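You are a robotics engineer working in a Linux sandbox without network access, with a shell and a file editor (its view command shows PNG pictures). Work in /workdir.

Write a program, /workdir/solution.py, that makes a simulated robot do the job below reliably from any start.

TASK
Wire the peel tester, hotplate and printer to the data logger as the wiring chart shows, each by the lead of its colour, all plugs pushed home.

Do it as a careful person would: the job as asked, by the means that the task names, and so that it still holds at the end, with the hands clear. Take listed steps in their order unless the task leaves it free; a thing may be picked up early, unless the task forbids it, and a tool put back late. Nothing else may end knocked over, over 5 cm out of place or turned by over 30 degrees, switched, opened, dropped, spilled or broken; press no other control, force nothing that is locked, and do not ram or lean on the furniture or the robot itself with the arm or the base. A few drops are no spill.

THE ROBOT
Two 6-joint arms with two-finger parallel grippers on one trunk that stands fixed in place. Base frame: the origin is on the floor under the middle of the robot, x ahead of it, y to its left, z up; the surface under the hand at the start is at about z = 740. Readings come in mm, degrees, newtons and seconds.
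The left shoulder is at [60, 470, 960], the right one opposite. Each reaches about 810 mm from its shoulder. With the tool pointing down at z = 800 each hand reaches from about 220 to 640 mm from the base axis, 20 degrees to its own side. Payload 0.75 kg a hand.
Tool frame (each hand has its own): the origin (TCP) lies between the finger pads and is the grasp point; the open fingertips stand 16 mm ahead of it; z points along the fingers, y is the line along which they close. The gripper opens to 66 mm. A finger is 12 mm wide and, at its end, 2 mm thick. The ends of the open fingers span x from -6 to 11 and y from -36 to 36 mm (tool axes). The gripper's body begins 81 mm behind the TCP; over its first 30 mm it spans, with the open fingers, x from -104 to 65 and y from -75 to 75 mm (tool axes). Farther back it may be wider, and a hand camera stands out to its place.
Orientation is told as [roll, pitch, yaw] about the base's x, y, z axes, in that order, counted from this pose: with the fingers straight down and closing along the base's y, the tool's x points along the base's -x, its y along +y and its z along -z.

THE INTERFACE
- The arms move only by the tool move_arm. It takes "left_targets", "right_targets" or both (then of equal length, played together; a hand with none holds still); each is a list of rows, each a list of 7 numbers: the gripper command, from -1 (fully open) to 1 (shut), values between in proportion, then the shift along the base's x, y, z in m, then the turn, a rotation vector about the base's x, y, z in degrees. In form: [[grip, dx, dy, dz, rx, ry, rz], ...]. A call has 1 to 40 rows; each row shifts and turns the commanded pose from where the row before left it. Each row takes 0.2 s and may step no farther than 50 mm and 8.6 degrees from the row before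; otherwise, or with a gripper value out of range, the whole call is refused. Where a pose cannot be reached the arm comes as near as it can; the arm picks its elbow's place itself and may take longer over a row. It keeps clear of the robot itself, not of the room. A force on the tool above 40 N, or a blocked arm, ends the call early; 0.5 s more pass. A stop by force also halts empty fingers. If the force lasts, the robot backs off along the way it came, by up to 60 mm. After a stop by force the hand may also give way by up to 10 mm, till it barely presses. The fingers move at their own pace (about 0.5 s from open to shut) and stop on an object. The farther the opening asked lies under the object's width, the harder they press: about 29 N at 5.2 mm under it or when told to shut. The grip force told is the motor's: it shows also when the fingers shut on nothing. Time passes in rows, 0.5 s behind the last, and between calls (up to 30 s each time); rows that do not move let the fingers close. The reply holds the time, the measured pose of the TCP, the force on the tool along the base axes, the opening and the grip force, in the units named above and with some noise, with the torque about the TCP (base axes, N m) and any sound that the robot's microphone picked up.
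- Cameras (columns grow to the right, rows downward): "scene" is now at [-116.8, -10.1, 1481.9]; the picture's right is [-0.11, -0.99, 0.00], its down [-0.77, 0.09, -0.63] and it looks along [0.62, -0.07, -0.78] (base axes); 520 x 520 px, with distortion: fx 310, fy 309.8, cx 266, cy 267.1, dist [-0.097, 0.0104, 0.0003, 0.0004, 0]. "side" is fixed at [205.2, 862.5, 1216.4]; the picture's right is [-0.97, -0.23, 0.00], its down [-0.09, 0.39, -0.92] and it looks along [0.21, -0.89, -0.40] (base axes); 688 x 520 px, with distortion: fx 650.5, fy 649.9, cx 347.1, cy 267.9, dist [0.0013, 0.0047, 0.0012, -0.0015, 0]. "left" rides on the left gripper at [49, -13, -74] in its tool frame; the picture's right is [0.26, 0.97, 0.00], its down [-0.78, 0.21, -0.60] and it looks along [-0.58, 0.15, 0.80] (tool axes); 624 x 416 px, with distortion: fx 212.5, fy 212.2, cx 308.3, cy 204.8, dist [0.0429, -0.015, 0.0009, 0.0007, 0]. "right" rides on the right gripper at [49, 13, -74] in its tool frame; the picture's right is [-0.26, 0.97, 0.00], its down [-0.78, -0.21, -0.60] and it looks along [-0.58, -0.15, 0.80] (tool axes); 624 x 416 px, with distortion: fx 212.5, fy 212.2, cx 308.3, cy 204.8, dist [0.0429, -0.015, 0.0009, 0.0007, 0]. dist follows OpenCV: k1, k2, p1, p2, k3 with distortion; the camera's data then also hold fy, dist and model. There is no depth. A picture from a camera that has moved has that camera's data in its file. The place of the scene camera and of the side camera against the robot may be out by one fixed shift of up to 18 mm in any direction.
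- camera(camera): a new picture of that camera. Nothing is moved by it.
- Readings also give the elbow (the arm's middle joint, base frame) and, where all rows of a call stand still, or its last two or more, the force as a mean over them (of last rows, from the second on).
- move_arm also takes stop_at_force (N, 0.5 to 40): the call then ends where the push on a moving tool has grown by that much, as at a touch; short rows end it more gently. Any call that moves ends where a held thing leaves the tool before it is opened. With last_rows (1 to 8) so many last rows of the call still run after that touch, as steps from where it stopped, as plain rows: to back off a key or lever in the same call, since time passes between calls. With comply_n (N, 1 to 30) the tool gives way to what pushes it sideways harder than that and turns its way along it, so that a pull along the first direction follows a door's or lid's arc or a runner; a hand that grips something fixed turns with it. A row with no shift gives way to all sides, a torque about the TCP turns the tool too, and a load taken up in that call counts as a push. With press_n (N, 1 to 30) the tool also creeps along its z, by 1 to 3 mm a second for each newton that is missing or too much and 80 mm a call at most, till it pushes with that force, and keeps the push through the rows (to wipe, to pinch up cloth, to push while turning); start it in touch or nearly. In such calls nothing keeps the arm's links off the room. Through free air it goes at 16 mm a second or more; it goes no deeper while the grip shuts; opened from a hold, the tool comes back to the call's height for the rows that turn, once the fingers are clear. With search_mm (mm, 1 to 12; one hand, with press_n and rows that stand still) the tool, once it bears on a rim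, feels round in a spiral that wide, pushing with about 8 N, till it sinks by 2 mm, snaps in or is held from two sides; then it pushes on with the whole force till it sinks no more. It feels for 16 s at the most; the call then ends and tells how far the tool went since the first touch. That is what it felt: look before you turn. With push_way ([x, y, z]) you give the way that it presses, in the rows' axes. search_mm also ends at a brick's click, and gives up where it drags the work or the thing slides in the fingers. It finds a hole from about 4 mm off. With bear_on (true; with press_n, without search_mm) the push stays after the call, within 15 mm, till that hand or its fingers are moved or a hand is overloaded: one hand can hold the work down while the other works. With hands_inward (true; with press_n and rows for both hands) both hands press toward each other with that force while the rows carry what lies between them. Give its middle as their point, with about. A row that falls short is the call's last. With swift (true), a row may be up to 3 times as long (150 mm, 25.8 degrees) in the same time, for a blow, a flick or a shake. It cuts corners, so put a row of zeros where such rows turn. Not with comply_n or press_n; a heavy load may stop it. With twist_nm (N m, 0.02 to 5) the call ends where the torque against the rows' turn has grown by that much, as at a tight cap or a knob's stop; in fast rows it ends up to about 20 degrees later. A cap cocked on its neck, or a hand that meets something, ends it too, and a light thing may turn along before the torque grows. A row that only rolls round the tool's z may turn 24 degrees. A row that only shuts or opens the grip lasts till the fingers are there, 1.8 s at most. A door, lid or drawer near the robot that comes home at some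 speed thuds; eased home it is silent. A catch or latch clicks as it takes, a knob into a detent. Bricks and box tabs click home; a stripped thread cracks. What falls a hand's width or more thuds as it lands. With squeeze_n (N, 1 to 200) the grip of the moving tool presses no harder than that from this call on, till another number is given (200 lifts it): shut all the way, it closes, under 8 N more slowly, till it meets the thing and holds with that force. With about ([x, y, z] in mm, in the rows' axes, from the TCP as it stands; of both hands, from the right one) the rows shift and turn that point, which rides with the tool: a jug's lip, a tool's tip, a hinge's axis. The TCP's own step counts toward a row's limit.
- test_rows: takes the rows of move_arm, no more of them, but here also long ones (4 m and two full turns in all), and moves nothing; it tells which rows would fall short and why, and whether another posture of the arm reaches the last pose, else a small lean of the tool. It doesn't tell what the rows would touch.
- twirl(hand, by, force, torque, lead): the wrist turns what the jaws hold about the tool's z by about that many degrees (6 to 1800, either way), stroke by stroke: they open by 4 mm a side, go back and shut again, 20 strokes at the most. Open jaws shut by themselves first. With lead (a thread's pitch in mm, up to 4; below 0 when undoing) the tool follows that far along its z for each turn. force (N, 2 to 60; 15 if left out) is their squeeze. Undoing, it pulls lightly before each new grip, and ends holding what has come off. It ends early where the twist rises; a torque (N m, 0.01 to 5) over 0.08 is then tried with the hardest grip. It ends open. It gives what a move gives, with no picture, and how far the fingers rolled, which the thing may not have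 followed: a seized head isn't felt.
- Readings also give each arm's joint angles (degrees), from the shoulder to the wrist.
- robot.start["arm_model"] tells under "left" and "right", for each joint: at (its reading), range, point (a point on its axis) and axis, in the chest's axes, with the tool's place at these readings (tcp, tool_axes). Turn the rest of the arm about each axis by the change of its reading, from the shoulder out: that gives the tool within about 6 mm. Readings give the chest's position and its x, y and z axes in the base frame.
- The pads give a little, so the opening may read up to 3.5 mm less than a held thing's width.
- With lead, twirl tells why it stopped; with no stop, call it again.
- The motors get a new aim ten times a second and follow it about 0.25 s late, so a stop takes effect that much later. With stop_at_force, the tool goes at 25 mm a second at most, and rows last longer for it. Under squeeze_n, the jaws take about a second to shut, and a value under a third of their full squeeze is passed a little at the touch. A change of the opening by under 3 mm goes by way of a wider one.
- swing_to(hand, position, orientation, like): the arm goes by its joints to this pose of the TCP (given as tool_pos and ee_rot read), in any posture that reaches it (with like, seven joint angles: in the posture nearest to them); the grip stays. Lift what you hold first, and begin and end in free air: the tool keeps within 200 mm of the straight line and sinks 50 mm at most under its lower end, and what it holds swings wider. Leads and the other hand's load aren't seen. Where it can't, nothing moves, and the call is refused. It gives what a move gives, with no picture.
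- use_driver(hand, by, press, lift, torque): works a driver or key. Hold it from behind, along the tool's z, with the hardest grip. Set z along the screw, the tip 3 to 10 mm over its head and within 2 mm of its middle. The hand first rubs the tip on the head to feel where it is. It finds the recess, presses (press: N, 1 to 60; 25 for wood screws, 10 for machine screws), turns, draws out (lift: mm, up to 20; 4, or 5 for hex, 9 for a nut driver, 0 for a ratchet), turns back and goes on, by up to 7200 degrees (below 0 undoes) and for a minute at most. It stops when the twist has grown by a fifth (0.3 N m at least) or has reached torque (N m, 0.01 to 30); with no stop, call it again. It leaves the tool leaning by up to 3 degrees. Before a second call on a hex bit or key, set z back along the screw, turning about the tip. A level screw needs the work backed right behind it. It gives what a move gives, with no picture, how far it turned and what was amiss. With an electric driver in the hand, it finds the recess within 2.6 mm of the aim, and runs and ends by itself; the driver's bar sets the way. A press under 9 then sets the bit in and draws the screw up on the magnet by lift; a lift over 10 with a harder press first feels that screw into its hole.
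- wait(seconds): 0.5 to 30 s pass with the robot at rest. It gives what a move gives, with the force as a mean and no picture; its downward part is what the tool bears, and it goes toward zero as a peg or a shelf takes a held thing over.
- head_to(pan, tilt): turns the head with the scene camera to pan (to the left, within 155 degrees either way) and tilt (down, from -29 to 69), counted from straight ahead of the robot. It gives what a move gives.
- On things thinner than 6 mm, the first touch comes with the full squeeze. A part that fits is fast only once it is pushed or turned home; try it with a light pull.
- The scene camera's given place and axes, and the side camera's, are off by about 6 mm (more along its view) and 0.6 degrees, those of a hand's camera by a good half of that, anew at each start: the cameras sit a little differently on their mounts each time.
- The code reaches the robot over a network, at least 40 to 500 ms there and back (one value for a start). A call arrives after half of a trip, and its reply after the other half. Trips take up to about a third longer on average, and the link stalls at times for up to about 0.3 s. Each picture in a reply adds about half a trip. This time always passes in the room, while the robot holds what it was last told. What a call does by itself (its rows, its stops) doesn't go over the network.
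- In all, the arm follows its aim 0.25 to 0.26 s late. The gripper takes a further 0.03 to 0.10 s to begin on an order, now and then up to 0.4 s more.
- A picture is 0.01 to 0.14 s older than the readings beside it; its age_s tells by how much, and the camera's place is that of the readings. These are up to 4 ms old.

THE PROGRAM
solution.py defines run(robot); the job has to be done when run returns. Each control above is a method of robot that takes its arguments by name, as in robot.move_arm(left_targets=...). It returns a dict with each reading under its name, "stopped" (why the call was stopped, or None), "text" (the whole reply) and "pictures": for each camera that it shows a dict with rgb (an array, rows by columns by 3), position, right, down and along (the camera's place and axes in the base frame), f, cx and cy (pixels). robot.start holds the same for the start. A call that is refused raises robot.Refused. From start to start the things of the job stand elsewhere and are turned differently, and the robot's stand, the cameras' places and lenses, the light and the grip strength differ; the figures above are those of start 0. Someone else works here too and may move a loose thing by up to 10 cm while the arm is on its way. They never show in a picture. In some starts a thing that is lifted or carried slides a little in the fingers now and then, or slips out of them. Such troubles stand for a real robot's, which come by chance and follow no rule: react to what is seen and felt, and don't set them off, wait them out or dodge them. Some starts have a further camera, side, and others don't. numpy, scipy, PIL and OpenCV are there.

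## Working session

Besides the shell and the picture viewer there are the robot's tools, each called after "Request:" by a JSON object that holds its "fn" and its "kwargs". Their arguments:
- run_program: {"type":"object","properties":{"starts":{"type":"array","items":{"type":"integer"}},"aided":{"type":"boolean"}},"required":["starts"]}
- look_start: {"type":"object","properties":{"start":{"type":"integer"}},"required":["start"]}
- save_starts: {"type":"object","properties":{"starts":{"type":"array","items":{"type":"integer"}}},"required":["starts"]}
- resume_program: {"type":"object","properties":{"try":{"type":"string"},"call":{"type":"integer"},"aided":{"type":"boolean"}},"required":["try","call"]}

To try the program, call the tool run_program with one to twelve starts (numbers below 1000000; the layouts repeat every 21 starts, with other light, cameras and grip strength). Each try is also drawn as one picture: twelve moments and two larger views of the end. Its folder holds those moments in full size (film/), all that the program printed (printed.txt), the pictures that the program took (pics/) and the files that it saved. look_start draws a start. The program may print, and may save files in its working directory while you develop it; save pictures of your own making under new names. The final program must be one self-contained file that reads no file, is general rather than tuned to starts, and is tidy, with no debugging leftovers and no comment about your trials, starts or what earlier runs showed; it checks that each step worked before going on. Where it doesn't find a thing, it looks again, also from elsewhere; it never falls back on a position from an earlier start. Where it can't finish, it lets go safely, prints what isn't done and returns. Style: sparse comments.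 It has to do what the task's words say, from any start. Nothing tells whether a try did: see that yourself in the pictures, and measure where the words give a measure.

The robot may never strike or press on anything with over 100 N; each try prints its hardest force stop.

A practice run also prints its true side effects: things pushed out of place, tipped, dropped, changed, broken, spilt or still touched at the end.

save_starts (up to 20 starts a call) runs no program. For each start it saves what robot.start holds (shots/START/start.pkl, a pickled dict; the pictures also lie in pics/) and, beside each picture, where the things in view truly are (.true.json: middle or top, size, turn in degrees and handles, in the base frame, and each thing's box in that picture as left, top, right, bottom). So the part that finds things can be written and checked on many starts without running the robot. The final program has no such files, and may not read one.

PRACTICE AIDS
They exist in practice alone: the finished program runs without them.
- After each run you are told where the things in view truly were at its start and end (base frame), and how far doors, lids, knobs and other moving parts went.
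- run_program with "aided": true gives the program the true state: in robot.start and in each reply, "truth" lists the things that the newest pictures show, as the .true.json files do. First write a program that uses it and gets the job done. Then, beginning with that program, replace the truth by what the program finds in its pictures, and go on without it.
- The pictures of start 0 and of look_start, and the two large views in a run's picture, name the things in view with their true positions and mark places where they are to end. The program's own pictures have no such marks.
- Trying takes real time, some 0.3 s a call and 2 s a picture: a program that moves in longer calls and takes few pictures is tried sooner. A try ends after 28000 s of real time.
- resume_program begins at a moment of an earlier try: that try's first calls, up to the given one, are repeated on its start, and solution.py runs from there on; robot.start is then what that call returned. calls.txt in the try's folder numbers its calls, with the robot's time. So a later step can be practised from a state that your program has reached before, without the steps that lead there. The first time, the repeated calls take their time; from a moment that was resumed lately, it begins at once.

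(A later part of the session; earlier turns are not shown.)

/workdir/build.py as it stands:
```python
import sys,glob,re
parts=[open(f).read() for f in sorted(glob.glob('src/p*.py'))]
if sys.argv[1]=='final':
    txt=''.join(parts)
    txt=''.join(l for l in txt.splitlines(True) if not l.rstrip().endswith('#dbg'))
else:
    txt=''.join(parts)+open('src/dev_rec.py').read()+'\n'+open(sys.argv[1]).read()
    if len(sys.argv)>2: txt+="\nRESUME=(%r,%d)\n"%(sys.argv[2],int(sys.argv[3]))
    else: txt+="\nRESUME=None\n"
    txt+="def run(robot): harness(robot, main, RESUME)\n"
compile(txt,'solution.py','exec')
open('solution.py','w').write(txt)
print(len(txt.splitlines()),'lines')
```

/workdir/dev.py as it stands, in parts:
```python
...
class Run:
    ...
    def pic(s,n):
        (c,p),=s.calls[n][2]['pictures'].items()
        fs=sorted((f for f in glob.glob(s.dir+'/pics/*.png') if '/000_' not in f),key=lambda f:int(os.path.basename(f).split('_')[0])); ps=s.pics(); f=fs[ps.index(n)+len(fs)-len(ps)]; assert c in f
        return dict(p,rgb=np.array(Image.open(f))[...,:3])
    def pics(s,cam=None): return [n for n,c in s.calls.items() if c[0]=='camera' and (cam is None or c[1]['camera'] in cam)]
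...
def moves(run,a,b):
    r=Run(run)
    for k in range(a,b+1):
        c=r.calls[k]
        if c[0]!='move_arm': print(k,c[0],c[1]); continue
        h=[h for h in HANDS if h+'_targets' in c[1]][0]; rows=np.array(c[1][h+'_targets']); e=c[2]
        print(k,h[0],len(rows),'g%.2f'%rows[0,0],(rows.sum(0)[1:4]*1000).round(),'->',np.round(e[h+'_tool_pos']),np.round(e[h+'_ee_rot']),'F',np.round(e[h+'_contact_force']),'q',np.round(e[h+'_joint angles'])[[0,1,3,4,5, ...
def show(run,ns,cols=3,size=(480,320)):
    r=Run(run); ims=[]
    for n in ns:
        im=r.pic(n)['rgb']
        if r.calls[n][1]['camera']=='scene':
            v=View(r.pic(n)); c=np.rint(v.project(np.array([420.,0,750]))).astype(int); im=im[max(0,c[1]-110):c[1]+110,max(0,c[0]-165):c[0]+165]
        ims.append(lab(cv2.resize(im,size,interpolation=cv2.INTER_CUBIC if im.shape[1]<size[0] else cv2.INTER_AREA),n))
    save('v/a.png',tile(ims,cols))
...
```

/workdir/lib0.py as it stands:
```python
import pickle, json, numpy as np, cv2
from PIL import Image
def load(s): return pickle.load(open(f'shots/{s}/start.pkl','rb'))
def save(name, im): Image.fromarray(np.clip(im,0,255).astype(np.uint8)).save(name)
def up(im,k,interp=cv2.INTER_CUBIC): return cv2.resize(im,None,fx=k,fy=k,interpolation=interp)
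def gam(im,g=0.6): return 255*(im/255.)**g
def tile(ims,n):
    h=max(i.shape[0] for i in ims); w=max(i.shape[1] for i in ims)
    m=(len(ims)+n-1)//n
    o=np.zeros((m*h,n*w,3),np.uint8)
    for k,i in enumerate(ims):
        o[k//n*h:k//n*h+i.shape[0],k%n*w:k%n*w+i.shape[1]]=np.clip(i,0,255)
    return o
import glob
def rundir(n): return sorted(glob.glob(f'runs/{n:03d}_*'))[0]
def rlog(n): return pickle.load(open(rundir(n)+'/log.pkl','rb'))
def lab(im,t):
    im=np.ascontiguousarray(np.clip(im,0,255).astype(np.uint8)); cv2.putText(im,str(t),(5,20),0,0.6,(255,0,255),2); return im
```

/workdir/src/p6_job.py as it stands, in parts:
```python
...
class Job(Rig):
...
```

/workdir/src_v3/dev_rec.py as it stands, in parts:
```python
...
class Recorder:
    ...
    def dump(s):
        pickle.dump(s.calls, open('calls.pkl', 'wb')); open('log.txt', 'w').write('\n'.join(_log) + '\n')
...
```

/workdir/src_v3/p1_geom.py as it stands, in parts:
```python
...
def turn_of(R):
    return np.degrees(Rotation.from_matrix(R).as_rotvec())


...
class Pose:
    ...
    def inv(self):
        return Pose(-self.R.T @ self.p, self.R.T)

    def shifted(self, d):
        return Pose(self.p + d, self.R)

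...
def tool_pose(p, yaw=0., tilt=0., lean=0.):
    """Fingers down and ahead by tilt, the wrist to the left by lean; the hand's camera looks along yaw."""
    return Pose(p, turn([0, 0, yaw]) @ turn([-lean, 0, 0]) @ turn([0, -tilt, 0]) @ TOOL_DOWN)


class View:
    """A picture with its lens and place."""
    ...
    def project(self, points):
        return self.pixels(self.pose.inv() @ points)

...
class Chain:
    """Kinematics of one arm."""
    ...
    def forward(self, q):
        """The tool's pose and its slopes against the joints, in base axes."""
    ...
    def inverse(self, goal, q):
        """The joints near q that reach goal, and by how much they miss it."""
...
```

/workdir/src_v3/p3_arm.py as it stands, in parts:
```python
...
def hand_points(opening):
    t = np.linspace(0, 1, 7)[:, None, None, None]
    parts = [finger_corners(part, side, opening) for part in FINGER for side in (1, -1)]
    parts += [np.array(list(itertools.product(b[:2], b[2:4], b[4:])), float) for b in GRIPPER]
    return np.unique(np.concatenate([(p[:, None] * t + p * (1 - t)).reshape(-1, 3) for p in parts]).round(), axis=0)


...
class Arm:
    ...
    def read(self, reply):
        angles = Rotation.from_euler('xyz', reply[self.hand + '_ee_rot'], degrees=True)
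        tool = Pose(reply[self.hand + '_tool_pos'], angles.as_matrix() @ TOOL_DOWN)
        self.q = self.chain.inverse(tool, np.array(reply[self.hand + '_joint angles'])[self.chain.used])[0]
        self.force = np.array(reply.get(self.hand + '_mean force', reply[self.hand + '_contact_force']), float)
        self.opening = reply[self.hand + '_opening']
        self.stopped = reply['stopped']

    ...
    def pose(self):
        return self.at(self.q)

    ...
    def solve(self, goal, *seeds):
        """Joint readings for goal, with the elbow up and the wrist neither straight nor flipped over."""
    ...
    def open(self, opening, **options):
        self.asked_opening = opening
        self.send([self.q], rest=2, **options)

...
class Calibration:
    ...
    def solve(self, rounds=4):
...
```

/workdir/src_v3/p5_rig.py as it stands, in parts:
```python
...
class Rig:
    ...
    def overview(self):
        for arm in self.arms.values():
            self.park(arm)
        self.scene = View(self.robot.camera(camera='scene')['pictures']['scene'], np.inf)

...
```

View /workdir/v/a.png

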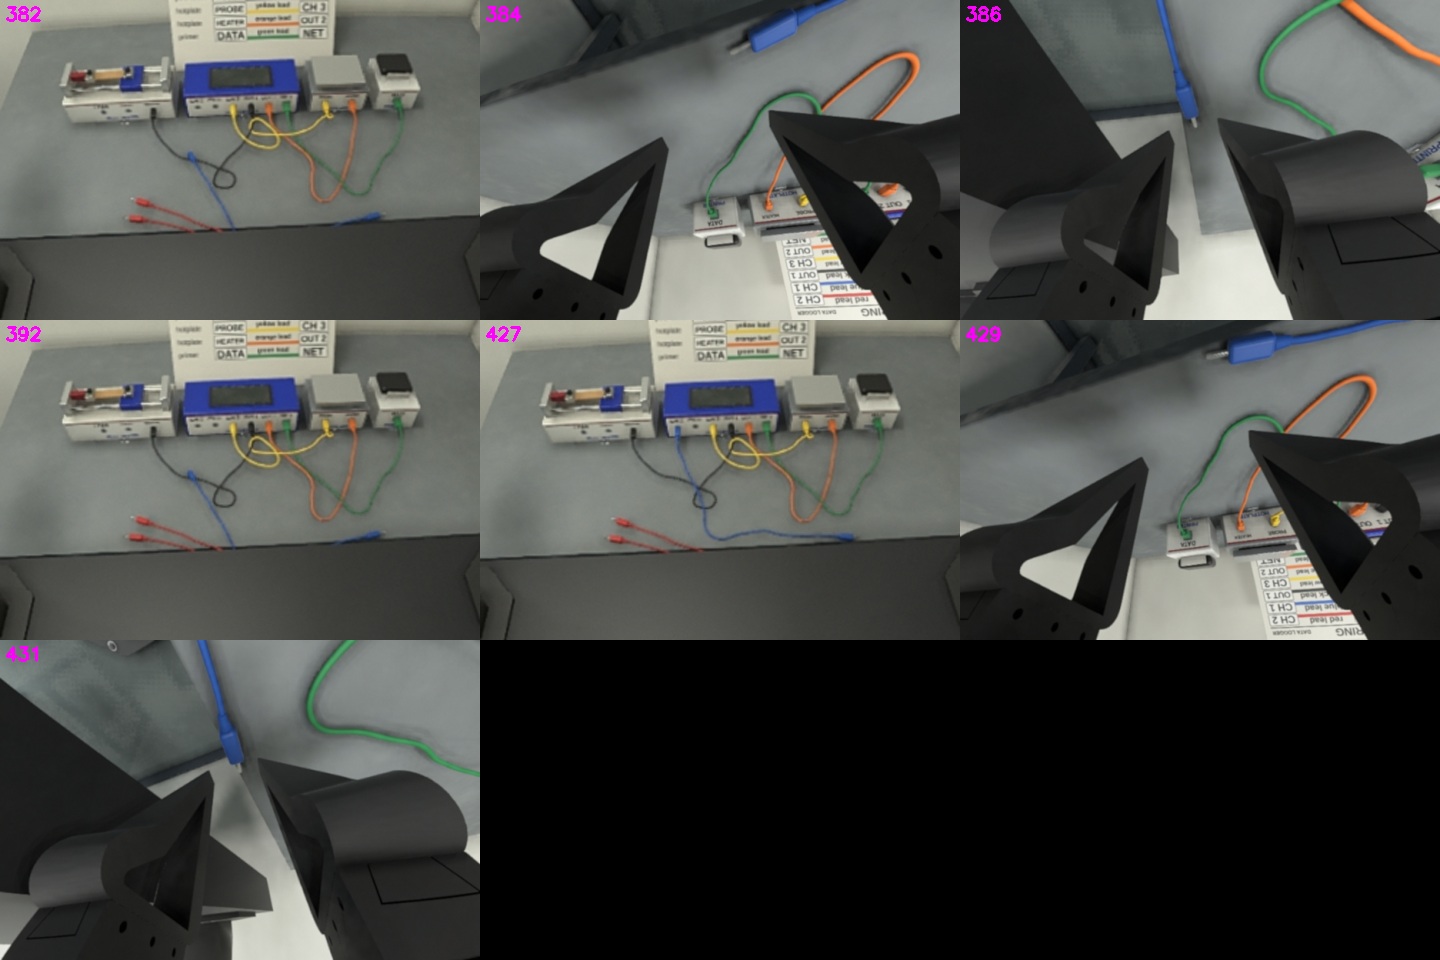

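```bash
cd /workdir && python3 - <<'EOF'
exec(open('dev.py').read())
r=Run('019_start111'); print(r.calls[388][2]['text'][560:]); print([k for k in r.calls[388][2]])
import collections,re
for s in (108,110,111,113,114,115,116,117):
    r=Run('019_start%d'%s); c=collections.Counter()
    for k,v in r.calls.items():
        if v[0]=='move_arm':
            for l in v[2]['text'].splitlines():
                if not re.match(r'(clock|left_|right_|chest|head|heard|left mean|right mean)',l): c[re.sub(r'[-\d.]+','N',l)[:150]]+=1
    print(s,c.most_common(6))
EOF
```

```text
 [144.4, -332.3, 1221.8]
right hand out of reach, approached as far as the arm can: row 2 (row 2: the arm would meet the robot's body; short by 4.0 mm and 0.0 degrees)
right joints allow a turn about the tool's z of: [0.0, -110.0]
chest position: [0.0, 0.1, 960.0]
chest axes: [[1.0, 0.0, 0.0], [0.0, 1.0, 0.0], [0.0, 0.0, 1.0]]
head pan, tilt: [-2.9, 57.5]
['stopped', 'text', 'clock', 'left_tool_pos', 'left_ee_rot', 'left_contact_force', 'left_moment', 'left_opening', 'left_gripper_force', 'left_joint angles', 'left_elbow', 'right_tool_pos', 'right_ee_rot', 'right_contact_force', 'right_moment', 'right_opening', 'right_gripper_force', 'right_joint angles', 'right_elbow', 'right hand out of reach, approached as far as the arm can', "right joints allow a turn about the tool's z of", 'chest position', 'chest axes', 'head pan, tilt', 'pictures']
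108 [('stops so far: N', 1573), ("left joints allow a turn about the tool's z of: [N, N]", 1261), ("right joints allow a turn about the tool's z of: [N, N]", 614), ("left hand out of reach, approached as far as the arm can: row N (row N: the arm would meet the robot's body; short by N mm and N degrees)", 67), ('stopped in row N (right hand): the arm was blocked; the commanded pose is now the measured one', 2), ("stopped in row N (left hand): the arm was blocked (arm near the robot's body); the commanded pose is now the measured one", 1)]
110 [("left joints allow a turn about the tool's z of: [N, N]", 353), ("right joints allow a turn about the tool's z of: [N, N]", 287), ('stops so far: N', 281), ("left hand out of reach, approached as far as the arm can: row N (row N: the arm would meet the robot's body; short by N mm and N degrees)", 16), ("right hand out of reach, approached as far as the arm can: row N (row N: the arm would meet the robot's body; short by N mm and N degrees)", 3), ("stopped in row N (left hand): the arm was blocked (arm near the robot's body); the commanded pose is now the measured one", 2)]
111 [("left joints allow a turn about the tool's z of: [N, N]", 858), ("right joints allow a turn about the tool's z of: [N, N]", 749), ("left hand out of reach, approached as far as the arm can: row N (row N: the arm would meet the robot's body; short by N mm and N degrees)", 53), ("right hand out of reach, approached as far as the arm can: row N (row N: the arm would meet the robot's body; short by N mm and N degrees)", 35)]
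113 [('stops so far: N', 466), ("right joints allow a turn about the tool's z of: [N, N]", 430), ("left joints allow a turn about the tool's z of: [N, N]", 414), ("right hand out of reach, approached as far as the arm can: row N (row N: the arm would meet the robot's body; short by N mm and N degrees)", 4), ("left hand out of reach, approached as far as the arm can: row N (row N: the arm would meet the robot's body; short by N mm and N degrees)", 1), ("stopped in row N (left hand): the arm was blocked (arm near the robot's body); the commanded pose is now the measured one", 1)]
114 [("right joints allow a turn about the tool's z of: [N, N]", 897), ("left joints allow a turn about the tool's z of: [N, N]", 753), ("left hand out of reach, approached as far as the arm can: row N (row N: the arm would meet the robot's body; short by N mm and N degrees)", 4), ("right hand out of reach, approached as far as the arm can: row N (row N: the arm would meet the robot's body; short by N mm and N degrees)", 1)]
115 [("left joints allow a turn about the tool's z of: [N, N]", 362), ("right joints allow a turn about the tool's z of: [N, N]", 288), ("left hand out of reach, approached as far as the arm can: row N (row N: the arm would meet the robot's body; short by N mm and N degrees)", 2)]
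116 [("left joints allow a turn about the tool's z of: [N, N]", 704), ("right joints allow a turn about the tool's z of: [N, N]", 608), ("left hand out of reach, approached as far as the arm can: row N (row N: the arm would meet the robot's body; short by N mm and N degrees)", 19), ("right hand out of reach, approached as far as the arm can: row N (row N: the arm would meet the robot's body; short by N mm and N degrees)", 1)]
117 [("right joints allow a turn about the tool's z of: [N, N]", 404), ("left joints allow a turn about the tool's z of: [N, N]", 387), ('stops so far: N, the hardest at N N', 161), ('stopped in row N (right hand): the force on the tool passed its limit at N N (the readings are from after the stop); the commanded pose is now the mea', 1), ('stopped in row N (left hand): the force on the tool passed its limit at N N (the readings are from after the stop); the commanded pose is now the meas', 1)]
```

```bash
cd /workdir && ./lg 019_start116 | grep "checkpoint [a-z]* \[\|TROUBLE\|put down\| way \|pinch" | cut -c1-110 | sed -n 1,75p | paste - - | cut -c1-200; python3 - <<'EOF'
exec(open('dev.py').read())
r=Run('019_start116'); print(r.pics(('scene',)))
EOF
```

```text
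[49] checkpoint orange ['OUT 2', 'HEATER']	[52] way right OUT 2 [ 446.02 -319.57 746.13] [ 0. -15. 0.]
[79] checkpoint orange ['HEATER']	[83] way right HEATER [ 492.94 -279.35 746.31] [ 0. -15. 0.]
[109] checkpoint black ['OUT 1', 'MOTOR']	[113] way left MOTOR [479.03 197.4 745.39] [ -6. -15. 1.]
[140] checkpoint black ['OUT 1']	[144] way left None [453.73 243.3 745.3 ] [ 0. -15. 0.]
[151] put down [375.94 -38.42 746.5 ] 0.22	[155] checkpoint black ['OUT 1']
[166] way right OUT 1 [382.46 -17.28 745.88] [ 12. -29. -3.]	[270] TROUBLE the black plug did not go into OUT 1
[271] put down [340.72 -38.61 746.5 ] 0.20	[277] checkpoint black ['OUT 1']
[291] way right OUT 1 [356.27 -18.27 746.32] [ 12. -29. -3.]	[320] checkpoint green ['NET', 'DATA']
[324] way right NET [ 460.82 -385.53 747.59] [ 0. -15. 0.]	[350] checkpoint green ['DATA']
[354] way right DATA [ 407.2 -369.13 748.92] [ 0. -15. 0.]	[380] checkpoint red ['CH 2', 'LOAD']
[384] way left CH 2 [394.07 337.34 747.27] [ 6. -15. -1.]	[413] checkpoint red ['LOAD']
[417] way left LOAD [350.74 236.77 746.94] [ 6. -15. -1.]	[446] checkpoint yellow ['CH 3', 'PROBE']
[450] way left CH 3 [296.85 275.34 747.49] [ 0. -15. 0.]	[477] checkpoint yellow ['PROBE']
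[491] way left None [257.27 238.89 745.61] [ 0. -15. 0.]	[495] TROUBLE something is in the way of the fingers
[497] checkpoint yellow ['PROBE']	[511] way left None [257.6 239.35 745.35] [ 0. -15. 0.]
[515] TROUBLE something is in the way of the fingers	[517] checkpoint yellow ['PROBE']
[531] way left None [257.38 239.06 745.76] [ 0. -15. 0.]	[539] pinch 0 0.00 0.00
[539] TROUBLE the fingers missed the yellow lead	[541] checkpoint yellow ['PROBE']
[555] way left None [254.78 239.65 745.75] [ 0. -15. 0.]	[562] TROUBLE something is in the way of the fingers
[564] checkpoint yellow ['PROBE']	[578] way left None [255. 239.32 745.85] [ 0. -15. 0.]
[585] TROUBLE something is in the way of the fingers	[587] checkpoint yellow ['PROBE']
[601] way left None [255. 239.65 745.76] [ 0. -15. 0.]	[608] TROUBLE something is in the way of the fingers
[610] checkpoint yellow ['PROBE']	[624] way left None [254.8 239.28 745.89] [ 0. -15. 0.]
[630] TROUBLE something is in the way of the fingers	[632] checkpoint yellow ['PROBE']
[646] way left None [254.99 239.73 745.55] [ 0. -15. 0.]	[652] TROUBLE something is in the way of the fingers
[654] checkpoint blue ['CH 1', 'TRAVEL']	[662] way right None [ 279.55 -171.6 745.32] [ 0. -15. 0.]
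[672] pinch 0 1.00 5.40	[673] put down [340.49 41.44 746. ] 0.20
[677] checkpoint blue ['CH 1', 'TRAVEL']	[681] way left CH 1 [345.19 31.43 745.74] [ 0. -15. 0.]
[729] checkpoint blue ['TRAVEL']	[733] way right None [ 261.91 -175.82 745.61] [ 0. -15. 0.]
[740] put down [340.41 41.51 746. ] 0.20	[744] checkpoint blue ['TRAVEL']
[748] way left TRAVEL [363.87 22.9 745.76] [ 0. -15. 0.]	[942] checkpoint yellow ['PROBE']
[1150] checkpoint yellow ['PROBE']	[1361] checkpoint yellow ['PROBE']
[3, 42, 49, 50, 81, 111, 142, 157, 279, 322, 352, 382, 415, 448, 479, 499, 519, 543, 566, 589, 612, 634, 656, 679, 731, 746, 944, 1152, 1363, 1572]
```

```bash
cd /workdir && python3 - <<'EOF'
exec(open('dev.py').read())
r=Run('019_start116'); ims=[]
for n in (50,448,479,656,679,731,746,944):
    im=r.pic(n)['rgb']; v=View(r.pic(n)); c=np.rint(v.project(np.array([360.,0,750]))).astype(int); im=im[max(0,c[1]-100):c[1]+100,max(0,c[0]-180):c[0]+180]
    ims.append(lab(cv2.resize(im,(540,300),interpolation=cv2.INTER_CUBIC),n))
r=Run('019_start108'); print(r.pics(('scene',)))
ims.append(lab(cv2.resize(r.pic(r.pics(('scene',))[1])['rgb'],(300,300)),0)); ims[-1]=np.pad(ims[-1],((0,0),(0,240),(0,0)))
save('v/a.png',tile(ims,3))
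EOF
./lg 019_start108 | grep "checkpoint [a-z]* \[\|TROUBLE\|put down\| way \|pinch\|reseat\|missing" | cut -c1-90 | sed -n 1,80p | paste - - | cut -c1-200
```

```text
[3, 42, 46, 47, 57, 97, 107, 146, 177, 208, 221, 261, 290, 324, 355, 377, 400, 419, 438, 457, 509, 527, 567, 590, 623, 685, 894, 904, 914, 928, 948, 977, 1000, 1064, 1095, 1107, 1171, 1237, 1300, 1365, 1430, 1495, 1560, 1626, 1815, 1840, 1877, 1892, 1908, 1926, 1958, 2023, 2085, 2150, 2213, 2404, 2435, 2636]
[46] checkpoint black ['OUT 1', 'MOTOR']	[53] way left MOTOR [481.5 319.54 745.67] [ -6. -15. 1.]
[55] TROUBLE no black plug lies there now	[55] checkpoint black ['OUT 1', 'MOTOR']
[67] way left MOTOR [479.31 318.71 746.19] [ 6. -15. -1.]	[95] checkpoint black ['OUT 1']
[103] way left None [444.95 277.58 744.81] [ 0. -15. 0.]	[105] TROUBLE no black plug lies there now
[105] checkpoint black ['OUT 1']	[113] way left OUT 1 [444.1 294.61 746.16] [ 0. -29. 0.]
[144] checkpoint orange ['OUT 2', 'HEATER']	[148] way right OUT 2 [ 467.37 -204.3 746.13] [ 0. -15. 0.]
[175] checkpoint orange ['HEATER']	[179] way right HEATER [ 424.61 -183.04 746.04] [ 0. -15. 0.]
[206] checkpoint red ['CH 2', 'LOAD']	[210] way left CH 2 [462.18 213.98 745.99] [ 0. -15. 0.]
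[214] TROUBLE something is in the way of the fingers	[218] checkpoint red ['CH 2', 'LOAD']
[223] way left CH 2 [422.01 208.5 746.93] [ 0. -15. 0.]	[259] checkpoint red ['LOAD']
[263] way left LOAD [462.12 213.44 746.2 ] [ 0. -15. 0.]	[288] checkpoint green ['NET', 'DATA']
[292] way right NET [ 365.25 -343.18 749.23] [ 0. -22. 0.]	[322] checkpoint green ['DATA']
[326] way right DATA [ 329.11 -361.73 749.44] [ 0. -15. 0.]	[353] checkpoint blue ['CH 1', 'TRAVEL']
[361] way right None [ 332.08 -210.76 746.36] [ 0. -15. 0.]	[370] pinch 5 1.00 2.00
[371] put down [412.01 1.22 746. ] -0.05	[375] checkpoint blue ['CH 1', 'TRAVEL']
[379] way right None [ 322.06 -126.93 747.33] [ 0. -15. 0.]	[389] put down [342.04 41.28 746. ] -0.05
[391] TROUBLE the right arm did not get there	[394] put down [342.04 41.28 746. ] -0.05
[397] checkpoint blue ['CH 1', 'TRAVEL']	[402] way left CH 1 [422.73 -40.03 745.87] [ 0. -15. 0.]
[413] pinch 0 0.00 6.40	[414] put down [342.08 81.28 746. ] 44.95
[416] TROUBLE the right arm was stopped: stopped in row 5 (right hand): the arm was blocke	[417] checkpoint blue ['CH 1', 'TRAVEL']
[421] way left CH 1 [415.68 40.27 749.16] [-18. -15. 2.]	[431] pinch 0 7.00 5.70
[432] put down [342.11 121.28 746. ] -0.05	[436] checkpoint blue ['CH 1', 'TRAVEL']
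[440] way left CH 1 [354.36 97.73 745.95] [ 0. -15. 0.]	[450] pinch 0 -1.00 5.80
[451] put down [342.14 161.28 746. ] -0.05	[455] checkpoint blue ['CH 1', 'TRAVEL']
[459] way left CH 1 [338.02 168.01 745.95] [ 0. -15. 0.]	[507] checkpoint blue ['TRAVEL']
[511] way left TRAVEL [320.96 10.89 747.42] [ 0. -15. 0.]	[520] pinch 1 -2.00 2.10
[521] put down [377.47 321.25 746. ] -0.07	[525] checkpoint blue ['TRAVEL']
[529] way left TRAVEL [371.24 329.83 747.72] [ -6. -15. 1.]	[565] checkpoint yellow ['CH 3', 'PROBE']
[570] way left CH 3 [330.43 295.23 746.41] [ 0. -15. 0.]	[578] TROUBLE CH 3 is out of reach
[579] put down [412.15 41.21 746. ] 44.93	[587] checkpoint yellow ['CH 3', 'PROBE']
[592] way left CH 3 [419.95 46.15 748.8 ] [ 0. -29. 0.]	[621] checkpoint yellow ['PROBE']
[683] way None None [502.36 -19.51 745.44] None	[683] TROUBLE the yellow lead is out of reach
[683] checkpoint yellow ['PROBE']	[745] checkpoint reseat
[756] reseat DATA 14.60 False [-1.64 -0.82 -0.72] [ 0.34 -0.66 0.28]	[771] reseat HEATER 11.80 False [-0.53 -1.03 0.2 ] [ 2.5 -0.82 -0.02]
[790] reseat NET 14.80 False [-0.33 -0.3 -2.09] [ 1.23 0.92 -0.02]	[804] reseat OUT 2 11.80 False [ 2.43 -0.75 -0.62] [ 5.57 -0.12 0.29]
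[817] reseat OUT 2 12.00 False [ 0.05 0.02 -3.7 ] [ 0.63 -0.28 -0.42]	[819] TROUBLE OUT 1 OUT 1 is out of reach
[835] reseat CH 3 10.90 False [2.27 1.13 2.56] [ 0.26 -0.31 0.15]	[848] reseat CH 2 10.80 False [-1.83 0.19 0.46] [ 0.22 -0.25 0.12]
[862] reseat CH 1 10.50 False [ 3.3 -0.49 -3.65] [ 0.34 0.18 -0.68]	[879] reseat TRAVEL 10.80 False [-1.62 0.6 1.64] [-0.06 0.09 0.06]
[890] reseat LOAD 10.50 False [ 0.21 -0.37 -1.32] [ 0.33 -0.39 -0.05]	[892] missing ['MOTOR', 'PROBE']
[892] checkpoint black ['MOTOR']	[900] way left MOTOR [445.02 199.9 746.82] [ 0. -15. 0.]
```

View /workdir/v/a.png

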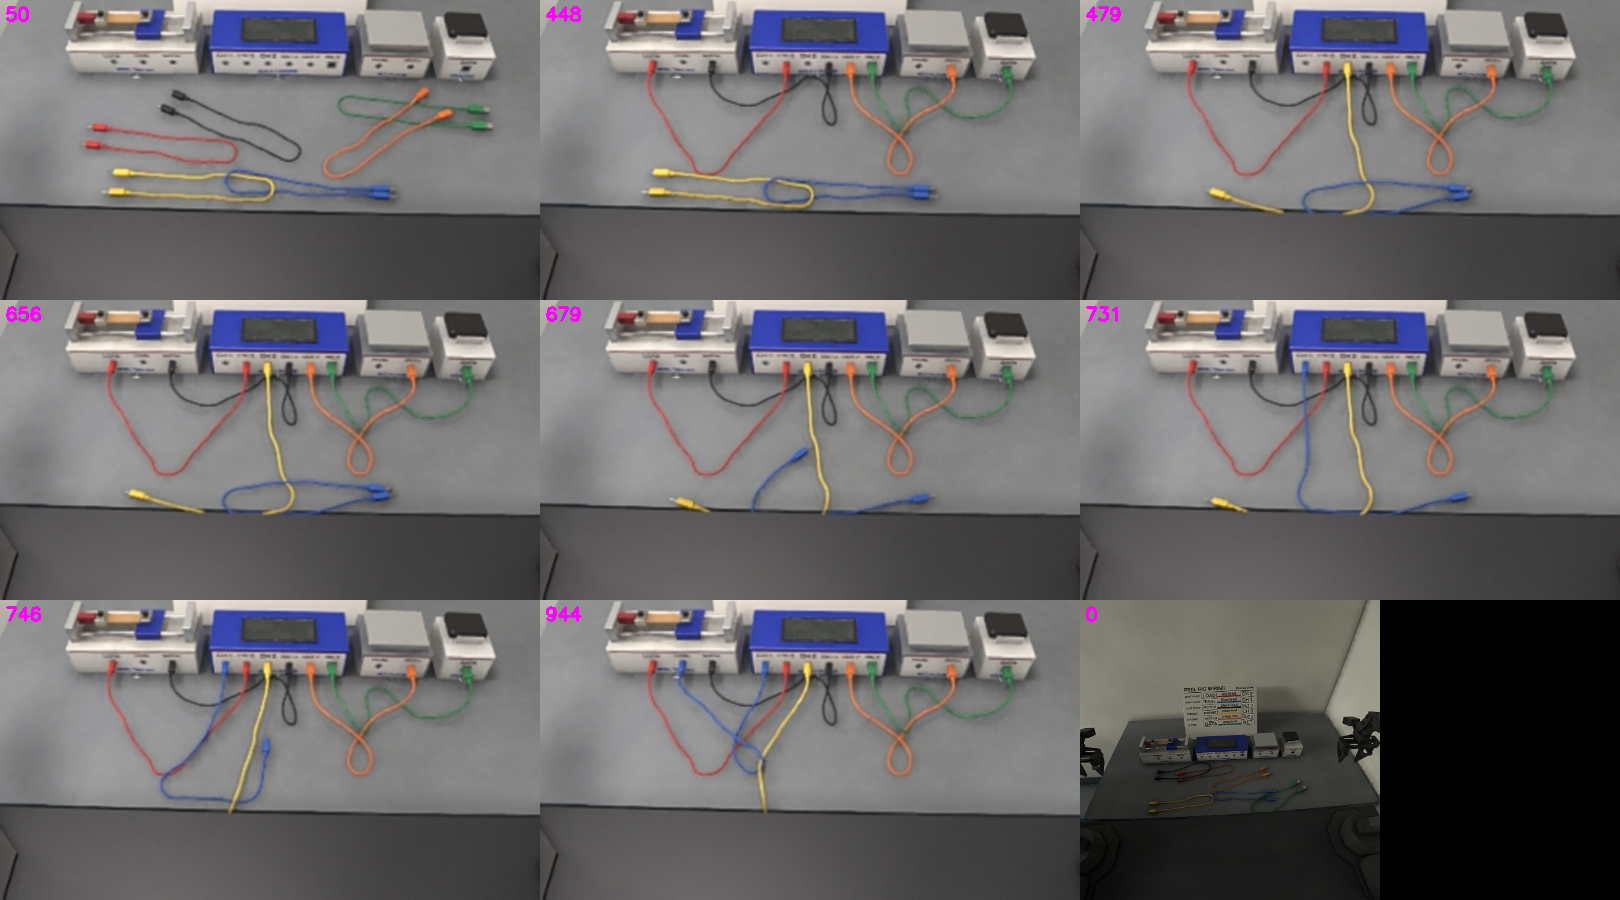

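```bash
cd /workdir && cat > e10.py <<'EOF'
def main(robot, job=None):
    job = Job(robot)
    job.overview()
    arm = job.arms['left']
    out = []
    rng = np.random.default_rng(0)
    here = arm.chain.forward(arm.q + arm.slack)[0]
    while len(out) < 260:
        goal = tool_pose([350, rng.uniform(-60, 520), rng.choice([755, 755, 790, 850, 930])], rng.uniform(-130, 130), rng.uniform(0, 60) * rng.uniform(0, 1), rng.uniform(-33, 33))
        if arm.solve(goal, arm.chain.q0) is None or arm.solve(goal.shifted([-90, 0, 0]), arm.chain.q0) is None: continue
        rows = [[-1.] + np.r_[(goal.p - here.p) / 1000, turn_of(goal.R @ here.R.T)].tolist()] + [[-1., -0.005, 0, 0, 0, 0, 0]] * 39
        try: r = robot.test_rows(left_targets=rows)
        except robot.Refused as e: print(e); continue
        out.append((goal.p, goal.R, r['text']))
    pickle.dump(out, open('probe.pkl', 'wb'))
    print(out[0][2][:900])
EOF
python3 build.py e10.py
```

```text
1659 lines
```

Request:
{"fn": "run_program", "kwargs": {"starts": [111]}}

```text
start 111: the program ran to its end; ended at 93 s after 263 calls; force stops 0; side effects: none; picture: runs/020_start111/film.png
truly, at the start (base frame, mm): red lead middle [253.0, 80.0, 743.0]; red plug middle [258.0, 232.0, 746.0], turned -10.0 degrees; red plug middle [298.0, 225.0, 746.0], turned -10.0 degrees; blue lead middle [270.0, -115.0, 742.0]; blue plug middle [258.0, -267.0, 746.0], turned -177.0 degrees; blue plug middle [298.0, -265.0, 746.0], turned -177.0 degrees; black lead middle [417.0, 72.0, 745.0]; black plug middle [426.0, 219.0, 747.0], turned -14.0 degrees; black plug middle [469.0, 213.0, 746.0], turned -12.0 degrees; yellow lead middle [379.0, 180.0, 743.0]; yellow plug middle [312.0, 306.0, 746.0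], turned 8.0 degrees; yellow plug middle [344.0, 335.0, 746.0], turned 23.0 degrees; orange lead middle [466.0, -77.0, 742.0]; orange plug middle [430.0, -218.0, 746.0], turned 166.0 degrees; orange plug middle [469.0, -228.0, 746.0], turned 166.0 degrees; green lead middle [380.0, -139.0, 743.0]
truly, at the end (base frame, mm): red lead middle [253.0, 80.0, 743.0]; red plug middle [258.0, 232.0, 746.0], turned -10.0 degrees; red plug middle [298.0, 225.0, 746.0], turned -10.0 degrees; blue lead middle [270.0, -115.0, 742.0]; blue plug middle [258.0, -267.0, 746.0], turned -177.0 degrees; blue plug middle [298.0, -265.0, 746.0], turned -177.0 degrees; black lead middle [417.0, 72.0, 745.0]; black plug middle [426.0, 219.0, 747.0], turned -14.0 degrees; black plug middle [469.0, 213.0, 746.0], turned -12.0 degrees; yellow lead middle [379.0, 180.0, 743.0]; yellow plug middle [312.0, 306.0, 746.0], turned 8.0 degrees; yellow plug middle [344.0, 335.0, 746.0], turned 23.0 degrees; orange lead middle [466.0, -77.0, 742.0]; orange plug middle [430.0, -218.0, 746.0], turned 166.0 degrees; orange plug middle [469.0, -228.0, 746.0], turned 166.0 degrees; green lead middle [380.0, -139.0, 743.0]
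left hand would fall short: row 29, 30, 31, 32, 33, 34, 35, 36, 37, 38, 39, 40 (row 29: the arm would meet the robot's body; short by 3.0 mm and 0.0 degrees; no clear posture reaches the last pose from here)
```

```bash
cd /workdir && cat > bd1.py <<'EOF'
exec(open('dev.py').read())
import re,collections
out=pickle.load(open(glob.glob('runs/020*')[0]+'/probe.pkl','rb'))
print(collections.Counter(re.sub(r'[-\d.]+','N',re.sub(r'row [\d, ]+ \(','(',t))[:120] for _,_,t in out).most_common(8))
st=pickle.load(open('shots/6/start.pkl','rb')); ch=Chain(st,'left')
D=[]
for p,R,t in out:
    m=re.search(r'\(row (\d+): the arm would meet the robot.s body; short by ([\d.]+) mm',t)
    if m and int(m[1])>1:
        x=p[0]-5*(int(m[1])-1)+float(m[2]); pose=Pose([x,p[1],p[2]],R); h=pose@hand_points(66)
        q=ch.inverse(pose,ch.q0)[0]
        D.append((pose,h,q))
print(len(D))
A=np.array([[*pose.p,*h[h[:,0].argmin()],*(pose.inv()@h[h[:,0].argmin()])] for pose,h,q in D])
i=np.lexsort((A[:,1],A[:,2]))
print(A[i][::3].round().astype(int))
pickle.dump([(d[0].p,d[0].R,d[2]) for d in D],open('body.pkl','wb'))
EOF
python3 bd1.py
```

```text
[("left hand would fall short: (row N: the arm would meet the robot's body; short by N mm and N degrees; no clear posture r", 188), ('every row is in reach', 59), ('left hand would fall short: (row N: joint N at its end (N is at the shoulder); short by N mm and N degrees; no clear pos', 10), ('left hand would fall short: (row N: joint N at its end (N is at the shoulder); short by N mm and N degrees; another post', 2), ("left hand would fall short: (row N: the arm would meet the robot's body; short by N mm and N degrees; another posture of", 1)]
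189
[[ 249  -55  755  161  -63  861   32  -75 -111]
 [ 262  -30  755  167  -30  855  -32  -75 -111]
 [ 244    2  755  167   15  865   68  -35 -111]
 [ 277   19  755  165   18  836   32   75 -111]
 [ 226   29  755  160   -2  827   68   35  -68]
 [ 265   66  755  166   98  846   32  -75 -111]
 [ 209   89  755  172    1  856 -104  -35  -85]
 [ 270  101  755  161  108  839   32   75 -111]
 [ 254  114  755  165   47  832   68  -35 -111]
 [ 233  147  755  165  148  847   32   75  -81]
 [ 215  161  755  174  189  859   32  -75  -81]
 [ 220  167  755  170  188  856   32  -75  -81]
 [ 248  175  755  163  223  848   68   35 -111]
 [ 225  200  755  173  206  857  -32  -75  -81]
 [ 214  215  755  175  194  861   32   75  -81]
 [ 246  241  755  166  311  844 -104   35  -85]
 [ 220  270  755  157  235  827   68   35  -68]
 [ 224  298  755  166  300  854  -32  -75  -81]
 [ 253  313  755  170  330  863  -32  -75 -111]
 [ 259  372  755  156  337  835   68  -35 -111]
 [ 240  393  755  165  400  824   68  -35  -68]
 [ 219  427  755  170  396  854   32   75  -81]
 [ 270  434  755  154  398  814   68  -35 -111]
 [ 242  454  755  173  440  846  -32   75  -81]
 [ 215  470  755  176  473  754   -1  -36   16]
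 [ 241  487  755  168  562  840   68   35 -111]
 [ 239  509  755  148  543  849   68   35 -111]
 [ 259  518  755  173  576  846   32  -75 -111]
 [ 238  -51  790  157    7  885   32  -75 -111]
 [ 233  -24  790  139   11  880   68   35 -111]
 [ 274   28  790  160   62  859   32  -75 -111]
 [ 213   59  790  175   49  792   -1   36   16]
 [ 236   92  790  159  141  860  -32  -75  -81]
 [ 198  110  790  128  122  864   68  -35  -68]
 [ 223  129  790  167  159  886  -32   75  -81]
 [ 219  148  790  130  135  890   68   35 -111]
 [ 226  161  790  126  157  881   68  -35 -111]
 [ 202  170  790  124  189  898   68  -35 -111]
 [ 205  211  790  135  198  863   68   35  -68]
 [ 203  242  790  127  244  901   68  -35 -111]
 [ 273  270  790  154  295  847   68   35 -111]
 [ 243  294  790  140  243  895 -104  -35 -111]
 [ 214  318  790  175  309  795    8  -36   16]
 [ 230  339  790  159  343  880  -32  -75  -81]
 [ 214  356  790  174  363  898  -32   75  -81]
 [ 245  409  790  158  432  891   68  -35 -111]
 [ 238  448  790  158  446  873  -32   75  -81]
 [ 252  457  790  145  472  871   68   35 -111]
 [ 229  475  790  161  433  873   32   75  -81]
 [ 216   -6  850  102  -52  911   32   75 -111]
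 [ 208  126  850  114  157  946   32   75 -111]
 [ 187  142  850  115  119  919   68  -35  -68]
 [ 205  170  850   99  155  932   68  -35 -111]
 [ 200  216  850   88  180  917   68  -35 -111]
 [ 211  264  850  101  284  930  -32  -75 -111]
 [ 215  327  850   96  310  917   32  -75 -111]
 [ 172  390  850  116  403  949   32  -75  -81]
 [ 259  420  850  135  407  901   68  -35 -111]
 [ 204  449  850  123  423  954   68   35 -111]
 [ 206  505  850  155  496  953  -32  -75  -81]
 [ 189  396  930   81  437  999   68  -35 -111]
 [ 166  436  930   64  459 1015   68   35 -111]
 [ 158  497  930   98  424 1032 -104  -35  -85]]
```

```bash
cd /workdir && cat > bd2.py <<'EOF'
exec(open('dev.py').read())
D=pickle.load(open('body.pkl','rb'))
def hp(extra):
    h=hand_points(66)
    if extra: 
        p=np.array(list(itertools.product((-30,30),(-35,35),(-111,-200))),float); t=np.linspace(0,1,7)[:,None,None,None]
        h=np.r_[h,(p[:,None]*t+p*(1-t)).reshape(-1,3)]
    return h
for extra in (0,1):
  for X,Z in ((176,860),(176,880),(176,900),(178,920)):
    c=np.array([np.maximum((Pose(p,R)@hp(extra))[:,0]-X,(Pose(p,R)@hp(extra))[:,2]-Z).min() for p,R,q in D]); z=np.array([p[2] for p,R,q in D])
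    print(extra,X,Z,[np.percentile(c[z==k],[0,10,50,90,100]).round() for k in (755,790,850,930)])
for (p,R,q),cc in zip(D,c):
    if cc>2: print(p,q.round(),cc)
EOF
python3 bd2.py
python3 - <<'EOF'
exec(open('/workdir/dev.py').read())
r=Run('019_start108'); print([n for n in r.pics() if 353<=n<=460])
show('019_start108',[355,361,363,365,377,379,381,400,402,404,406,419,421,423,425,438])
EOF
./lg 019_start108 | awk -F'[][]' '$2>=353 && $2<=460' | grep -v "plugs\|checkpoint" | cut -c1-150
```

```text
0 176 860 [array([-28., -20., -11.,  -3.,   0.]), array([-38., -25.,  -7.,   1.,   5.]), array([-18., -14.,  -8.,   5.,  19.]), array([37., 38., 47., 50., 51.])]
0 176 880 [array([-29., -22., -11.,  -3.,   0.]), array([-40., -35., -18.,  -1.,   3.]), array([-38., -30., -15.,  -5.,   5.]), array([18., 21., 27., 30., 31.])]
0 176 900 [array([-29., -22., -12.,  -3.,   0.]), array([-46., -38., -19.,  -3.,  -0.]), array([-51., -39., -25., -12.,  -8.]), array([-1.,  4.,  7., 13., 19.])]
0 178 920 [array([-31., -24., -14.,  -5.,  -2.]), array([-52., -43., -22.,  -5.,  -2.]), array([-57., -48., -37., -18., -10.]), array([-14., -13.,  -9.,   1.,   3.])]
1 176 860 [array([-28., -20., -11.,  -3.,   0.]), array([-38., -25.,  -7.,   1.,   5.]), array([-18., -14.,  -8.,   5.,  19.]), array([37., 38., 47., 50., 51.])]
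1 176 880 [array([-29., -22., -11.,  -3.,   0.]), array([-40., -35., -18.,  -1.,   3.]), array([-38., -30., -15.,  -5.,   5.]), array([18., 21., 27., 30., 31.])]
1 176 900 [array([-29., -22., -12.,  -3.,   0.]), array([-46., -38., -19.,  -3.,  -0.]), array([-51., -39., -25., -12.,  -8.]), array([-1.,  4.,  7., 13., 19.])]
1 178 920 [array([-31., -25., -14.,  -5.,  -2.]), array([-52., -43., -22.,  -5.,  -2.]), array([-57., -48., -37., -18., -10.]), array([-14., -13.,  -9.,   1.,   3.])]
[189.   395.76 930.  ] [-32. -53. 164.  43.  76. -60.] 2.5693218214438502
[355, 357, 359, 361, 363, 365, 367, 377, 379, 381, 388, 400, 402, 404, 407, 409, 419, 421, 423, 425, 427, 438, 440, 442, 444, 446, 457, 459]
[361] way right None [ 332.08 -210.76 746.36] [ 0. -15. 0.]
[363] above [ 333.47 -211.39 745.7 ] [-1.76 0.44 0.01] 0.88 1.00
[363] crossing 0
[363] room [0. 0.62] 7 0.50
[365] drag [45. 51. 41. 27. 16. 6. 6. 7. 9. 11. 10.]
[369] down [ 0.54 1.08 -0.72] 20.00 0.00 [0.4 1.2 0.9]
[370] pinch 5 1.00 2.00
[371] put down [412.01 1.22 746. ] -0.05
[379] way right None [ 322.06 -126.93 747.33] [ 0. -15. 0.]
[381] above [ 324.2 -126.08 745.53] [-3.86 0.59 0.02] 1.00 0.94
[381] crossing 0
[381] room [0. 0.] 7 7
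[384] down [-1.44 -1.25 -1.61] 26 0.72 [-1. -0.6 1.6]
[388] hold 10.80 [ 1.68 -0.63 11.33] [-0.25 -0.63 -0.12 -1.55 -0.33 -0.34] 1.00 1.00
[389] put down [342.04 41.28 746. ] -0.05
[391] TROUBLE the right arm did not get there
[394] put down [342.04 41.28 746. ] -0.05
[402] way left CH 1 [422.73 -40.03 745.87] [ 0. -15. 0.]
[404] above [421.68 -34.8 746.92] [-10.96 -0.24 -0.02] 0.61 0.19
[404] crossing 472
[407] drag [19. 22. 27. 26.]
[412] down [0.21 1.52 1.84] 20.00 0.00 [1.2 2.1 0.5]
[413] pinch 0 0.00 6.40
[414] put down [342.08 81.28 746. ] 44.95
[416] TROUBLE the right arm was stopped: stopped in row 5 (right hand): the arm was blocked; the commanded pose is now the m
[421] way left CH 1 [415.68 40.27 749.16] [-18. -15. 2.]
[423] above [413.74 41.42 750.18] [34.34 8.76 -2.71] 0.98 0.97
[423] crossing 64
[423] room [0.57 0.58] 0.50 0.50
[425] drag [32.]
[430] down [-0.65 -1.21 0.68] 20.00 0.00 [-3.1 4.9 3.1]
[431] pinch 0 7.00 5.70
[432] put down [342.11 121.28 746. ] -0.05
[440] way left CH 1 [354.36 97.73 745.95] [ 0. -15. 0.]
[442] above [354.45 97.39 746.53] [ 1.91 0.04 -0. ] 0.78 0.67
[442] crossing 864
[444] drag [27.]
[449] down [-0.12 -0.19 0.07] 20.00 0.00 [-0.4 0.3 2. ]
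[450] pinch 0 -1.00 5.80
[451] put down [342.14 161.28 746. ] -0.05
[459] way left CH 1 [338.02 168.01 745.95] [ 0. -15. 0.]Traceback (most recent call last):
  File "<stdin>", line 3, in <module>
  File "<string>", line 32, in show
  File "<string>", line 10, in pic
ValueError: not enough values to unpack (expected 1, got 0)
```

```bash
cd /workdir && python3 - <<'EOF'
exec(open('/workdir/dev.py').read())
show('019_start108',[355,363,377,381,400,404,407,419,423,438,442,457],cols=4,size=(420,280))
moves('019_start108',389,396)
EOF
```

```text
389 r 3 g1.00 [ 5.  9. 54.] -> [ 321. -130.  798.] [  0. -19. -76.] F [ 0. -0. -2.] q [ 59.  37.  89. -14.  68. 141.] 10.8  
390 r 12 g1.00 [ 12. 160.  -4.] -> [366.  15. 804.] [ -2. -16.  -5.] F [ 4. -7.  1.] q [ 63.  53.  57. -17.  68.  74.] 10.7  
391 r 4 g1.00 [-28.  20.   8.] -> [365.  20. 809.] [ -1. -17.  -5.] F [ 9. -8.  0.] q [ 64.  52.  57. -18.  67.  75.] 10.7  
392 l 2 g-0.06 [0. 0. 0.] -> [310. 480. 972.] [-5.  1.  0.] F [ 0.  0. -0.] q [ -6. -17. 125.   5.  73.  -8.] 34.8  
393 l 4 g-0.06 [ 3.  0. 55.] -> [ 314.  480. 1020.] [-5.  1. -1.] F [ 0. -0. -2.] q [ -6. -18. 117.   5.  83.  -7.] 34.8  
394 r 2 g1.00 [-13.   4.  15.] -> [361.  19. 806.] [ -2. -18.  -6.] F [15. -2. -4.] q [ 64.  52.  58. -19.  67.  77.] 10.7  
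395 r 4 g1.00 [-25.  14. -10.] -> [369.  18. 818.] [ -2. -18.  -5.] F [2. 1. 0.] q [ 64.  51.  57. -19.  68.  76.] 10.7   row 4 (right hand): the arm was blocked; the commanded pose is now the measured
396 r 2 g0.31 [0. 0. 0.] -> [369.  16. 816.] [ -2. -18.  -5.] F [ 1. -1.  0.] q [ 64.  51.  57. -19.  68.  76.] 22.7  
```

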